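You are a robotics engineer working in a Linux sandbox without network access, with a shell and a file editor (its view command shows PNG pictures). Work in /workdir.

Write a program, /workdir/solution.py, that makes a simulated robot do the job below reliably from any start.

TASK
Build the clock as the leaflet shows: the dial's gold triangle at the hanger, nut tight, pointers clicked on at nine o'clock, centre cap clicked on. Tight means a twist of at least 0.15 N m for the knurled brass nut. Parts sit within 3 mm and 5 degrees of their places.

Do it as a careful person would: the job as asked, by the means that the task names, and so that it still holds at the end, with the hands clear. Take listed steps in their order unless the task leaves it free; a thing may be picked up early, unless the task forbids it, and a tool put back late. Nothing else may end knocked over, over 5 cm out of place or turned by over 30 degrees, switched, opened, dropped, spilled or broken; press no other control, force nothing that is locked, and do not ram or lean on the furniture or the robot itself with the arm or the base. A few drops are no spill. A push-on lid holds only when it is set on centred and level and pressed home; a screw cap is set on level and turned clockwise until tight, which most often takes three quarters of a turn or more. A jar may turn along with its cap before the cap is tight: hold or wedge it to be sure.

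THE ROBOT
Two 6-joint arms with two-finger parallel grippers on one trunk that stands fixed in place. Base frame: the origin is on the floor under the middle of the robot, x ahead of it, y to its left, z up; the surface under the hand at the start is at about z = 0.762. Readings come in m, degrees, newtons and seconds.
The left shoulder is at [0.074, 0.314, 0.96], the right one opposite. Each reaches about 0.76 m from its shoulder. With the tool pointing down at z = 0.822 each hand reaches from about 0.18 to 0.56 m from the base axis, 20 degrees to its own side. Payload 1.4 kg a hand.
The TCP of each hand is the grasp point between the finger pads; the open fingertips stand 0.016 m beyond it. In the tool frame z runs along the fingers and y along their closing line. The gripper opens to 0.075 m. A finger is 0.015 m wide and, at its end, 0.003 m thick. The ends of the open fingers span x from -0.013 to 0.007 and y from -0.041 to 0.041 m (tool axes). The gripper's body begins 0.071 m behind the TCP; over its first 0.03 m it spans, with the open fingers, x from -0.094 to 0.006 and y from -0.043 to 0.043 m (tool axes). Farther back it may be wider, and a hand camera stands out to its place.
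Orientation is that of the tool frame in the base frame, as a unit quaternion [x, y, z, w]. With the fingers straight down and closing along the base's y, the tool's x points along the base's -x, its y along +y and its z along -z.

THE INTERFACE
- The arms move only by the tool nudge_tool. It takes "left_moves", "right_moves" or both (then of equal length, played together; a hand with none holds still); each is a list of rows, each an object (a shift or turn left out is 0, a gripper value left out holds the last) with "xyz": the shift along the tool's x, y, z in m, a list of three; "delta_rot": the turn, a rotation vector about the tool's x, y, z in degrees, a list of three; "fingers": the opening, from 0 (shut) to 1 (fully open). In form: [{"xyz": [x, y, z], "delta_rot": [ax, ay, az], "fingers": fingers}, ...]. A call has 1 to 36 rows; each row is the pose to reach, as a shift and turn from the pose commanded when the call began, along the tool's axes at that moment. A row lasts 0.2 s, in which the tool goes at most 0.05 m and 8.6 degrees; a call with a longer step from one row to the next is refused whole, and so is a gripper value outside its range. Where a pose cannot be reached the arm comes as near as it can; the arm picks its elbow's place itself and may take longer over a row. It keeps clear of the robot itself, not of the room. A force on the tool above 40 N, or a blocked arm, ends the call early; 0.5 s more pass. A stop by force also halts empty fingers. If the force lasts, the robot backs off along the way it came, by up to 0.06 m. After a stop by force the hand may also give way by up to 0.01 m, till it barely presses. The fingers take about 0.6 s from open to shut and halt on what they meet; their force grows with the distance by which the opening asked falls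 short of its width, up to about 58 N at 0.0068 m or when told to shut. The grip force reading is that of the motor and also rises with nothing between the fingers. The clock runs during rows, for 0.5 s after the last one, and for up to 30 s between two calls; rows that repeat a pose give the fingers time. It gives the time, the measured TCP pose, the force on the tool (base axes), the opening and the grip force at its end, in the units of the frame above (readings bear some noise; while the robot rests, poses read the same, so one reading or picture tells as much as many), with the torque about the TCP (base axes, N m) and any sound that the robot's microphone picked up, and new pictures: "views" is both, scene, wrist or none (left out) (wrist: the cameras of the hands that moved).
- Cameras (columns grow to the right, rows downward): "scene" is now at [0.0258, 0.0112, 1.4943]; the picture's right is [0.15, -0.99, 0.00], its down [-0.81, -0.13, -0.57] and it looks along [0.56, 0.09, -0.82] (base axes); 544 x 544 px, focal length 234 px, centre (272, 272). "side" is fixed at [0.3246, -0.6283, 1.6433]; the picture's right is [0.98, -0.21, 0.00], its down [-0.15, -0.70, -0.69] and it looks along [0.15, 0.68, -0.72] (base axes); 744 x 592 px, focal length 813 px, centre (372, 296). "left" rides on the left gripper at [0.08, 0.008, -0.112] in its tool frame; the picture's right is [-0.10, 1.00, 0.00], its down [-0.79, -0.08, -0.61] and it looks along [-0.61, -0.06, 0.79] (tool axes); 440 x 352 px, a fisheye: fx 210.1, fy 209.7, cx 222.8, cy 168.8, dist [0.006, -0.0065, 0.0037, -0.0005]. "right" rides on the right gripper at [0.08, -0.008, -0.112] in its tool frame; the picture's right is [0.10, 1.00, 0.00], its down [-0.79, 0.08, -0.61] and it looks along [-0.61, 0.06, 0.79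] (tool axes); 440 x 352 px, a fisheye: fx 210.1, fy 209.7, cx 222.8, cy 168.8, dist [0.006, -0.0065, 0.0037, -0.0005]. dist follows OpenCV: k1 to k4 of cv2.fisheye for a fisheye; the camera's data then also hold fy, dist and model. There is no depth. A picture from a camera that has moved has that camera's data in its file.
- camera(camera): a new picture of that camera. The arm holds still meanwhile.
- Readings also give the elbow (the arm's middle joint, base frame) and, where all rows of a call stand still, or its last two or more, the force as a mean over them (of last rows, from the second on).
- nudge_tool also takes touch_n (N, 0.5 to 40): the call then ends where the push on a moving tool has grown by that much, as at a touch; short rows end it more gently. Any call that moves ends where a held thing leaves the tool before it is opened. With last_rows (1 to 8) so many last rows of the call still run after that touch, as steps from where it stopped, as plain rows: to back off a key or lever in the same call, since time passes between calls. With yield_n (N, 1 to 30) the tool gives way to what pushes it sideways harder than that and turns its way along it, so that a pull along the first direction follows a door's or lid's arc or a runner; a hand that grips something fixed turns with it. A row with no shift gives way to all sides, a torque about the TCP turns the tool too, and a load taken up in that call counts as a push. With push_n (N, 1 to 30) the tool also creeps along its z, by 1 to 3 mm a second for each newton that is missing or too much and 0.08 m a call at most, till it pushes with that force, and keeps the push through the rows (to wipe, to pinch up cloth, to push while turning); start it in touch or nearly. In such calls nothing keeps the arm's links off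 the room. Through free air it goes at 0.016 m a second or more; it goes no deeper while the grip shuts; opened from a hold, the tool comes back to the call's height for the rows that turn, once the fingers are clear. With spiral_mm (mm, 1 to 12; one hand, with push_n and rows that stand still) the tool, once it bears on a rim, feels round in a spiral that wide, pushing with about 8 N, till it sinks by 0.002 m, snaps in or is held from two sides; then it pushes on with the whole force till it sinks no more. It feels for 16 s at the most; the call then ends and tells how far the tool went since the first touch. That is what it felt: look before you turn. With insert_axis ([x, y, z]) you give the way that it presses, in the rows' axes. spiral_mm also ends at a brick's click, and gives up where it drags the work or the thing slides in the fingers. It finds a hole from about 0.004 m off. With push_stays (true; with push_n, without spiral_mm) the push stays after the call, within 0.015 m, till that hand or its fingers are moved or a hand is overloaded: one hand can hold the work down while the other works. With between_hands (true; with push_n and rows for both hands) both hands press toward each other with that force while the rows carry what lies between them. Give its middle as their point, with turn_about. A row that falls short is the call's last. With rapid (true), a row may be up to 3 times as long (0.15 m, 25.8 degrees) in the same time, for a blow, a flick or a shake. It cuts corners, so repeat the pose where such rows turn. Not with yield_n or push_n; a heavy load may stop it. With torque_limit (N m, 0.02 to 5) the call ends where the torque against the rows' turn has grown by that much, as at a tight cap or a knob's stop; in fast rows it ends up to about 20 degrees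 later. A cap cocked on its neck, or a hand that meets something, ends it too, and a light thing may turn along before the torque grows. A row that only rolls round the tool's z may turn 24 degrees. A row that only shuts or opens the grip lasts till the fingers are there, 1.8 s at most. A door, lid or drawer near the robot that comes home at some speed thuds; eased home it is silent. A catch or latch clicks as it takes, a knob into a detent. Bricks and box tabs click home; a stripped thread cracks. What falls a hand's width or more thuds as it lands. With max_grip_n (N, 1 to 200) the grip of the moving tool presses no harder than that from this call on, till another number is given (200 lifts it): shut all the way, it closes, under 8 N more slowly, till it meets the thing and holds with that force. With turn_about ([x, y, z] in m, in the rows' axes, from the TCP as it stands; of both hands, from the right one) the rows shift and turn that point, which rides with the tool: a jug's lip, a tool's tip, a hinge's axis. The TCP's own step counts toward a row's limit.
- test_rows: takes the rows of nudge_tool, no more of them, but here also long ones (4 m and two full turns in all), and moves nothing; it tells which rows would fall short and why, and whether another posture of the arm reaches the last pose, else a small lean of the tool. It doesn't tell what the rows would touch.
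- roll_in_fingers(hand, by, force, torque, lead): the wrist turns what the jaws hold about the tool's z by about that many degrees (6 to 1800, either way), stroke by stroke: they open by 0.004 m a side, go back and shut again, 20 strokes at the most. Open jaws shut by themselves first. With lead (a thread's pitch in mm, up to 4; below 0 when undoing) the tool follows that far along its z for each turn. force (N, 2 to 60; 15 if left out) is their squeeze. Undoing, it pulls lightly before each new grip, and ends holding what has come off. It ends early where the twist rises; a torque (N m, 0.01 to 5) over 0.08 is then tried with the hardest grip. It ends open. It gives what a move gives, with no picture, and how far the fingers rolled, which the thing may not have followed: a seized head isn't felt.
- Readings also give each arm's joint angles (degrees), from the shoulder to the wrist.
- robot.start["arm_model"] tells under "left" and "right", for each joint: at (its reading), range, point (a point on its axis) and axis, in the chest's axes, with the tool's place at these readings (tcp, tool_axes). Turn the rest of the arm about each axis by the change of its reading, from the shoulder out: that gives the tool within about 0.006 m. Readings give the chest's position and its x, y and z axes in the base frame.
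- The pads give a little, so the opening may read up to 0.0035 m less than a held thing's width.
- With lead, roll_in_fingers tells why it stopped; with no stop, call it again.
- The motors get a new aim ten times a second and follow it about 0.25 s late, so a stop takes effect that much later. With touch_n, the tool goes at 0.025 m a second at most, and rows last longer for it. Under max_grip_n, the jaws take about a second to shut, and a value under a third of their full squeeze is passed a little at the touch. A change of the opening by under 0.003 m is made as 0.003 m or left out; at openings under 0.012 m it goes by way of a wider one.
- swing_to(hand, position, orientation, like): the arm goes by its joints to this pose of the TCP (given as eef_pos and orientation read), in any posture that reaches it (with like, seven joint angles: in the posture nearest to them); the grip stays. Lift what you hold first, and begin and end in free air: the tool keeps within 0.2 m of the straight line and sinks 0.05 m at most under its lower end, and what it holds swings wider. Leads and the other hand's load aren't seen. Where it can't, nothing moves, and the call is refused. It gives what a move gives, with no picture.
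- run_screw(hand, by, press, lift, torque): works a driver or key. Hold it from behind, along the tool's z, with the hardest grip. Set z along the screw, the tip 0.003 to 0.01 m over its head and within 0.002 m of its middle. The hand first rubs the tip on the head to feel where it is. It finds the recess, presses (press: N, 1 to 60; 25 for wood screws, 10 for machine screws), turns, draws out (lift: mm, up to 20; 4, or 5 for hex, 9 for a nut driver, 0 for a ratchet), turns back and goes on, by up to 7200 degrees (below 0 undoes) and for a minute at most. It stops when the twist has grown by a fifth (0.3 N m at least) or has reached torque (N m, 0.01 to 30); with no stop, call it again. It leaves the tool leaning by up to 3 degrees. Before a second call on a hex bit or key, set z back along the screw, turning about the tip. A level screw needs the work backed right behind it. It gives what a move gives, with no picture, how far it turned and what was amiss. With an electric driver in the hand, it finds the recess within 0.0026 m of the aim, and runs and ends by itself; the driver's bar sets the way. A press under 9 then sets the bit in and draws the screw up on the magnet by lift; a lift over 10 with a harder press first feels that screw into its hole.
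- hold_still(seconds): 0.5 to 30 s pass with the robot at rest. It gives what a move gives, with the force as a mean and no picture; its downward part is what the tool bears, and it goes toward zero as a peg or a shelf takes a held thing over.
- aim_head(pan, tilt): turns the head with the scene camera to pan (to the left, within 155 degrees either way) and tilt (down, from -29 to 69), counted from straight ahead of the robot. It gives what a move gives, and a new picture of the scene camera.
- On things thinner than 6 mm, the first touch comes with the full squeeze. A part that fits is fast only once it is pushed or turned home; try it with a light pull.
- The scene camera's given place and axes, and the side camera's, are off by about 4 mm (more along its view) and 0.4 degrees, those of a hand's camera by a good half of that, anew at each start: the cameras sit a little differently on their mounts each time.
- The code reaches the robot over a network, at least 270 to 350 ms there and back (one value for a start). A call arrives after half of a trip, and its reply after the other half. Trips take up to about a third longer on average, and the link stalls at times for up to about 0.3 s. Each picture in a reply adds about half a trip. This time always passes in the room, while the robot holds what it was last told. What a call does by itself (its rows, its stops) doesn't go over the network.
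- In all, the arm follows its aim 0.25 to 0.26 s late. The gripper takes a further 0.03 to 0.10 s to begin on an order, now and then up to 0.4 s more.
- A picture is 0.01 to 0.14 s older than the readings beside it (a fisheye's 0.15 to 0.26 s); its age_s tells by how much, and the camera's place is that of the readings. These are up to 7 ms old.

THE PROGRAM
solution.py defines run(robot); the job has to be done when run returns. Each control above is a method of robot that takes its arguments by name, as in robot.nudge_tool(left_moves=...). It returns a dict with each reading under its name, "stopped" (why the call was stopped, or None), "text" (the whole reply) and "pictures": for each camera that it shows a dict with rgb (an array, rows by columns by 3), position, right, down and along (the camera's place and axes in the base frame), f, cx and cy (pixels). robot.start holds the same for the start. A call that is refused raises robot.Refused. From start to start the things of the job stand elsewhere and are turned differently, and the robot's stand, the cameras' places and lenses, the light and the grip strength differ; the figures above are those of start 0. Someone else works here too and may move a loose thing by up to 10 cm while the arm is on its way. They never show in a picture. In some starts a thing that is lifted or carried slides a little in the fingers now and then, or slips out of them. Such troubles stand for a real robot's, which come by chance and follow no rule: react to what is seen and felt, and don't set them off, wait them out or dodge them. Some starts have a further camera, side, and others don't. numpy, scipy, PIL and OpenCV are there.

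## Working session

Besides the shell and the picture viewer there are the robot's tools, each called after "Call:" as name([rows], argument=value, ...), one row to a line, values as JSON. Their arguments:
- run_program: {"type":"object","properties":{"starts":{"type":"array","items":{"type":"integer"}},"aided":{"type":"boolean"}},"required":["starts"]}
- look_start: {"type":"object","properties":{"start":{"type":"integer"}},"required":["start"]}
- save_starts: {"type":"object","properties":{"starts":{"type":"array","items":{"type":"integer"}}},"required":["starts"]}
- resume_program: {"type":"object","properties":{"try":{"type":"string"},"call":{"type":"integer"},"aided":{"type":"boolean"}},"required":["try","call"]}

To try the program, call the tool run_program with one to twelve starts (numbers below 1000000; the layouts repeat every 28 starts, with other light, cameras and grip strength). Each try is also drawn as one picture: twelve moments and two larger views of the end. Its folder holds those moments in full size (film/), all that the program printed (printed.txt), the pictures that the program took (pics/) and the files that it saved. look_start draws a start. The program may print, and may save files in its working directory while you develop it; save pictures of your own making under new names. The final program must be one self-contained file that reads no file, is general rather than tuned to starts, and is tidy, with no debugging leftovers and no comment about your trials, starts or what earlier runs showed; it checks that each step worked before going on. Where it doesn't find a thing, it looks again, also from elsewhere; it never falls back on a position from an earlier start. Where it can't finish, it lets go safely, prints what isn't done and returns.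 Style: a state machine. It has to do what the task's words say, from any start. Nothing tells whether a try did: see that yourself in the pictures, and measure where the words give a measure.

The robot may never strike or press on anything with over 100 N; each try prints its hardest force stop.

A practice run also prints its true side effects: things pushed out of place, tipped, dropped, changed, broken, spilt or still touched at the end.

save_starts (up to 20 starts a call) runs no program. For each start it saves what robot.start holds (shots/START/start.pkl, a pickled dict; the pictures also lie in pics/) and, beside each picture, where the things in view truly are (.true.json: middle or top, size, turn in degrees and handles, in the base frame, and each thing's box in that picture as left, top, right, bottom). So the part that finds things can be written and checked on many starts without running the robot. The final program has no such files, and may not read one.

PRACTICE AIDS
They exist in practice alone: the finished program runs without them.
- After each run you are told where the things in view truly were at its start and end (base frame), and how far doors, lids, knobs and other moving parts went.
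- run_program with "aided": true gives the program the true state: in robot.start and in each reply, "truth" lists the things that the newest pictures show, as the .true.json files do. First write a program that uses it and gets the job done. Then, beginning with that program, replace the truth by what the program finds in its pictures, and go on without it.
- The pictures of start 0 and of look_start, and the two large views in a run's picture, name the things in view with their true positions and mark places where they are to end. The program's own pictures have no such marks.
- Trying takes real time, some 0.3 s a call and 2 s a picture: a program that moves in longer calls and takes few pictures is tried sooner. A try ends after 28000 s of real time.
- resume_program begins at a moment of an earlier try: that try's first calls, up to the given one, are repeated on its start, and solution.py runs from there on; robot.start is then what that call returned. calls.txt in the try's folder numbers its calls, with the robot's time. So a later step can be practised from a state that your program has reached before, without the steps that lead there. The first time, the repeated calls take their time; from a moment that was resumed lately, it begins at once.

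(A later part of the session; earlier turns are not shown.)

View /workdir/runs/043_start124/film.png

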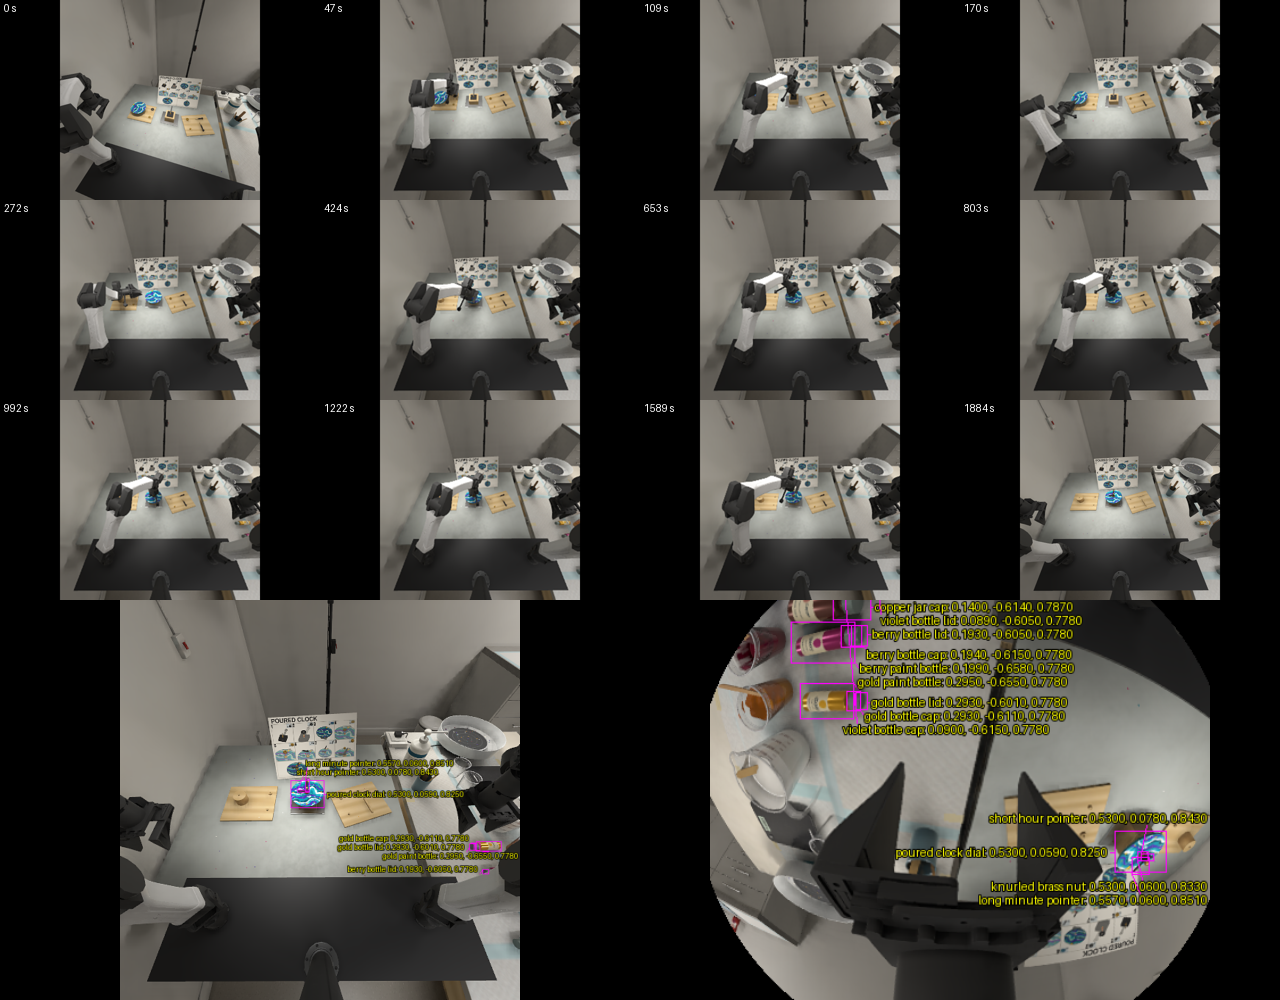

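View /workdir/runs/043_start125/film.png

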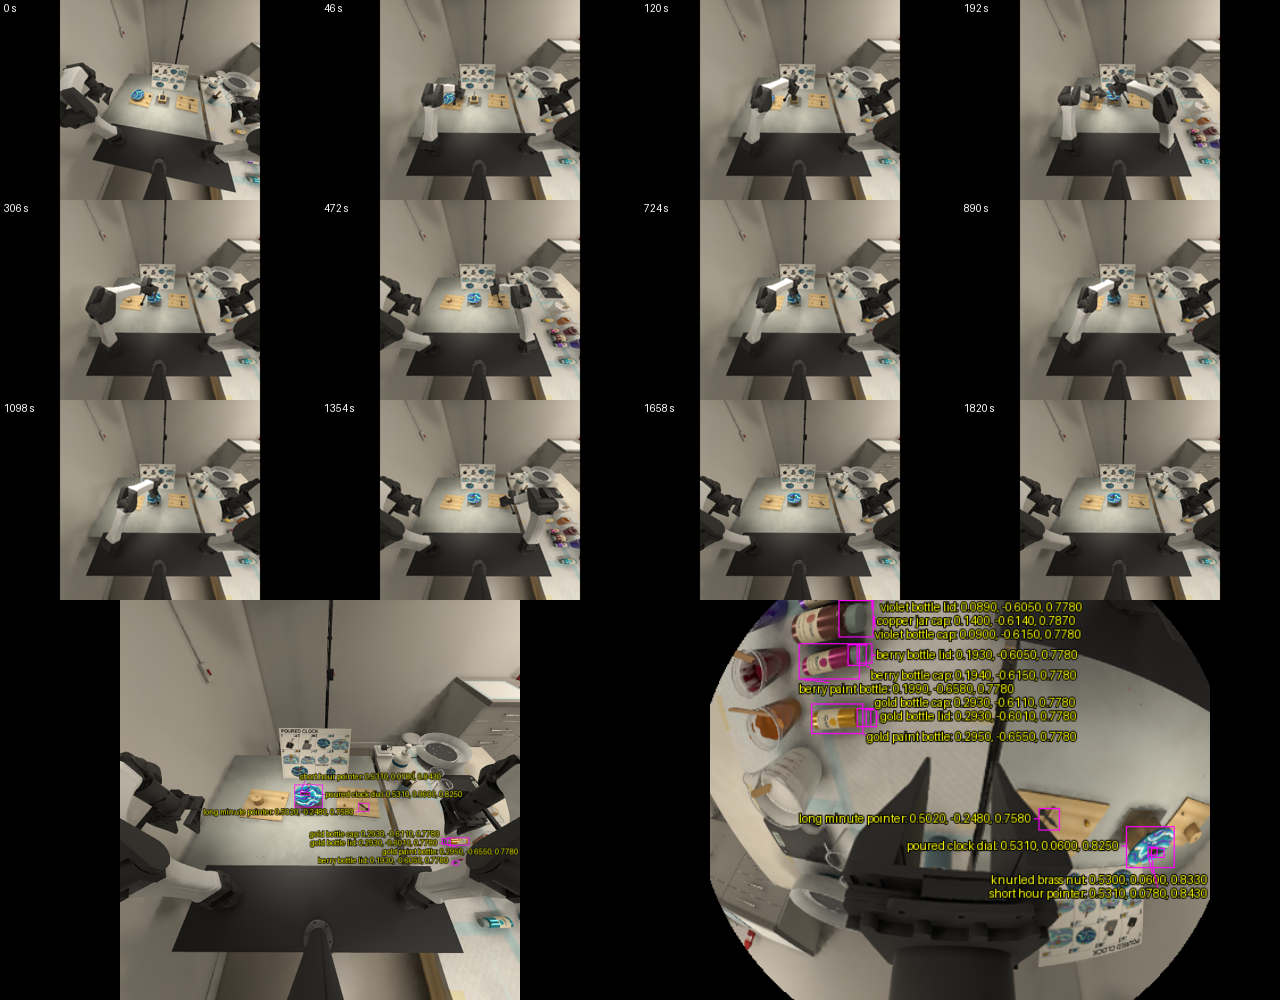

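```bash
cd /workdir && cmp solution.py clock043.py && echo same && wc -l solution.py && ls runs | tail -14 && ls runs/043_start126 && ls runs/043_start126/pics | tail -5 && ls runs/043_start126/film && tail -15 runs/043_start126/printed.txt && cat crop.py
```

```text
same
2257 solution.py
042_start8
042_start9
043_start124
043_start125
043_start126
043_start127
043_start128
043_start129
043_start130
043_start131
043_start132
043_start133
043_start134
043_start135
calls.txt
film
film.png
pics
printed.txt
solution.py
995_right.png
997_right.json
997_right.png
999_right.json
999_right.png
00_0s.png
01_47s.png
02_97s.png
03_176s.png
04_271s.png
05_419s.png
06_612s.png
07_755s.png
08_938s.png
09_1221s.png
10_1503s.png
11_1788s.png
spacer: done
dial: done
washer: done
nut: done
hour pointer: done
minute pointer: done
cap: done
The clock is built.
"""crop.py run cols scale x0,y0,x1,y1 calls... -> v/m.png"""
import sys,off,cv2,numpy as np
run,cols,s,box=sys.argv[1],int(sys.argv[2]),float(sys.argv[3]),sys.argv[4]; ims=[]
for c in sys.argv[5:]:
    r=run
    if ':' in c: r,c=c.split(':'); r=run.split('_')[0]+'_start'+r
    im=off.raw(r,int(c))['rgb']
    if box!='-': x0,y0,x1,y1=map(int,box.split(',')); im=im[y0:y1,x0:x1]
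    im=cv2.resize(im[::-1,::-1],None,fx=s,fy=s,interpolation=cv2.INTER_CUBIC); cv2.putText(im,c,(3,14),0,.5,(255,255,0),1); ims.append(im)
while len(ims)%cols: ims.append(ims[0]*0)
cv2.imwrite('v/m.png',np.vstack([np.hstack(ims[i:i+cols]) for i in range(0,len(ims),cols)])[:,:,::-1])
```

```bash
cd /workdir && for s in 124 125 126 127 128 129 130 131 132 133 134 135; do echo "== $s: $(cmp solution.py runs/043_start$s/solution.py && echo samefile) $(ls runs/043_start$s/pics/*.png | xargs -n1 basename | sort -n | tail -4 | tr '\n' ' ')"; cat runs/043_start$s/printed.txt | tr '\n' '|'; echo; done
cat > endmontage.py <<'E'
import glob,os,cv2,numpy as np
ims=[]
for s in [124,125]+list(range(126,136)):
    fs=sorted(glob.glob(f'runs/043_start{s}/pics/*.png'),key=lambda f:int(os.path.basename(f).split('_')[0]))
    fs=[f for f in fs if f.endswith('left.png') or f.endswith('right.png')]
    im=cv2.imread(fs[-1])[::-1,::-1].copy()
    cv2.putText(im,f'{s} {os.path.basename(fs[-1])}',(3,16),0,.55,(0,255,255),2); ims.append(im)
cv2.imwrite('v/end12.png',np.vstack([np.hstack(ims[i:i+4]) for i in range(0,12,4)]))
E
python endmontage.py
```

```text
== 124: samefile 1239_right.png 1241_right.png 1244_right.png 1256_right.png 
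spacer: stopped in row 15 (left hand): the arm was blocked; the commanded pose is now the measured one|spacer: done|dial: done|washer: stopped in row 14 (left hand): the arm was blocked (hand on something outside); the commanded pose is now the measured one|washer: done|nut: done|hour pointer: done|minute pointer: done|cap: done|The clock is built.|
== 125: samefile 1126_right.png 1129_right.png 1131_right.png 1132_right.png 
spacer: done|dial: done|washer: done|nut: done|hour pointer: done|minute pointer: stopped in row 8 (right hand): the held thing left the tool; the commanded pose is now the measured one|minute pointer: it lies upside down|minute pointer: it lies upside down|minute pointer: it lies upside down|minute pointer: it lies upside down|minute pointer: it lies upside down|minute pointer: it lies upside down|minute pointer: it lies upside down|minute pointer: it lies upside down|Not done: the minute pointer is not fitted; the cap is not fitted.|
== 126: samefile 1256_right.png 1258_right.png 1261_right.png 1275_right.png 
spacer: done|dial: done|washer: done|nut: done|hour pointer: done|minute pointer: done|cap: done|The clock is built.|
== 127: samefile 1091_right.png 1093_right.png 1096_right.png 1108_right.png 
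spacer: done|dial: done|washer: done|nut: done|hour pointer: done|minute pointer: done|cap: done|The clock is built.|
== 128: samefile 1040_left.png 1042_left.png 1044_left.png 1056_left.png 
spacer: done|dial: done|washer: done|nut: done|hour pointer: done|minute pointer: done|cap: done|The clock is built.|
== 129: samefile 1018_right.png 1020_right.png 1022_right.png 1035_right.png 
spacer: done|dial: done|washer: done|nut: done|hour pointer: done|minute pointer: done|cap: done|The clock is built.|
== 130: samefile 1228_left.png 1230_left.png 1232_left.png 1246_left.png 
spacer: done|dial: done|washer: done|nut: done|hour pointer: done|minute pointer: done|cap: done|The clock is built.|
== 131: samefile 1975_left.png 1977_left.png 1979_left.png 1989_left.png 
spacer: done|dial: done|washer: done|nut: stopped in row 8 (right hand): the held thing left the tool; the commanded pose is now the measured one|nut: it does not show on the pointer board|nut: it cannot be found|nut: it cannot be found|nut: it cannot be found|nut: it cannot be found|nut: it cannot be found|nut: done|hour pointer: it does not go down the shaft|hour pointer: done|minute pointer: done|cap: done|The clock is built.|
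== 132: samefile 1181_right.png 1184_right.png 1186_right.png 1195_right.png 
spacer: done|dial: done|washer: done|nut: done|hour pointer: done|minute pointer: done|cap: done|The clock is built.|
== 133: samefile 999_left.png 1001_left.png 1003_left.png 1016_left.png 
spacer: done|dial: done|washer: done|nut: done|hour pointer: done|minute pointer: done|cap: done|The clock is built.|
== 134: samefile 976_left.png 978_left.png 980_left.png 994_left.png 
spacer: done|dial: done|washer: done|nut: done|hour pointer: done|minute pointer: done|cap: done|The clock is built.|
== 135: samefile 888_right.png 890_right.png 892_right.png 905_right.png 
spacer: done|dial: done|washer: done|nut: done|hour pointer: done|minute pointer: done|cap: done|The clock is built.|
```

View /workdir/v/end12.png

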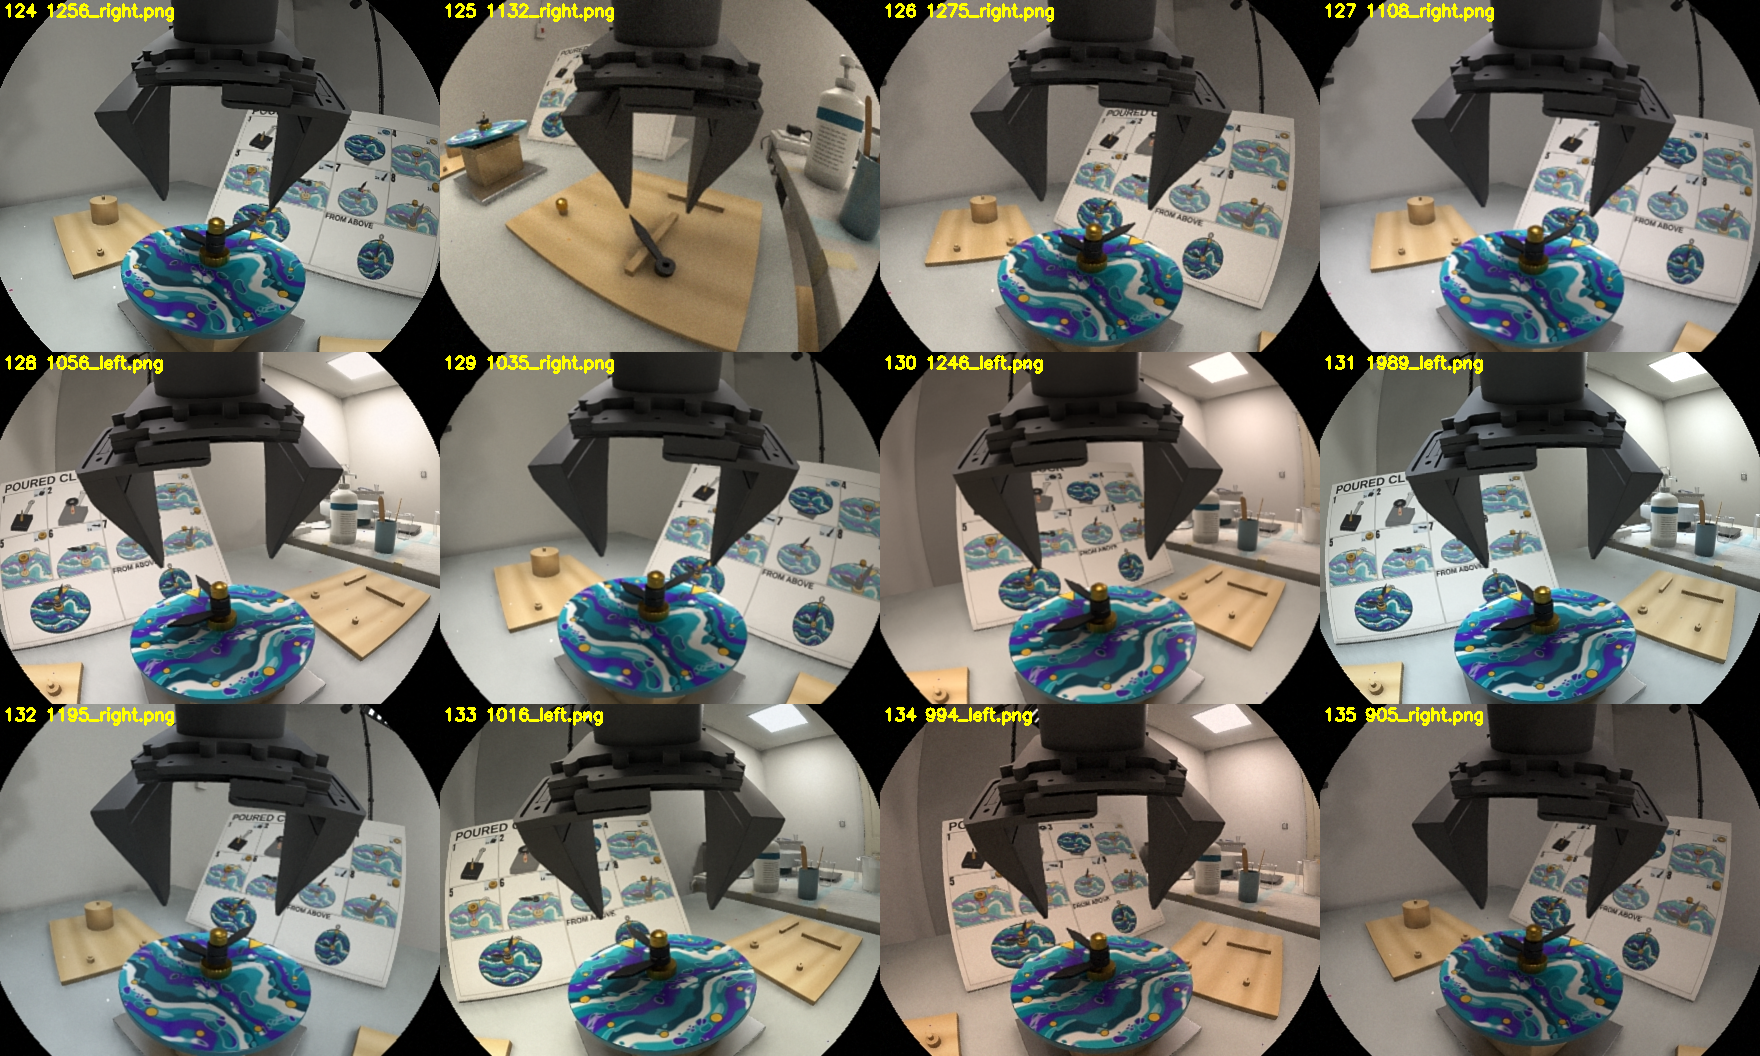

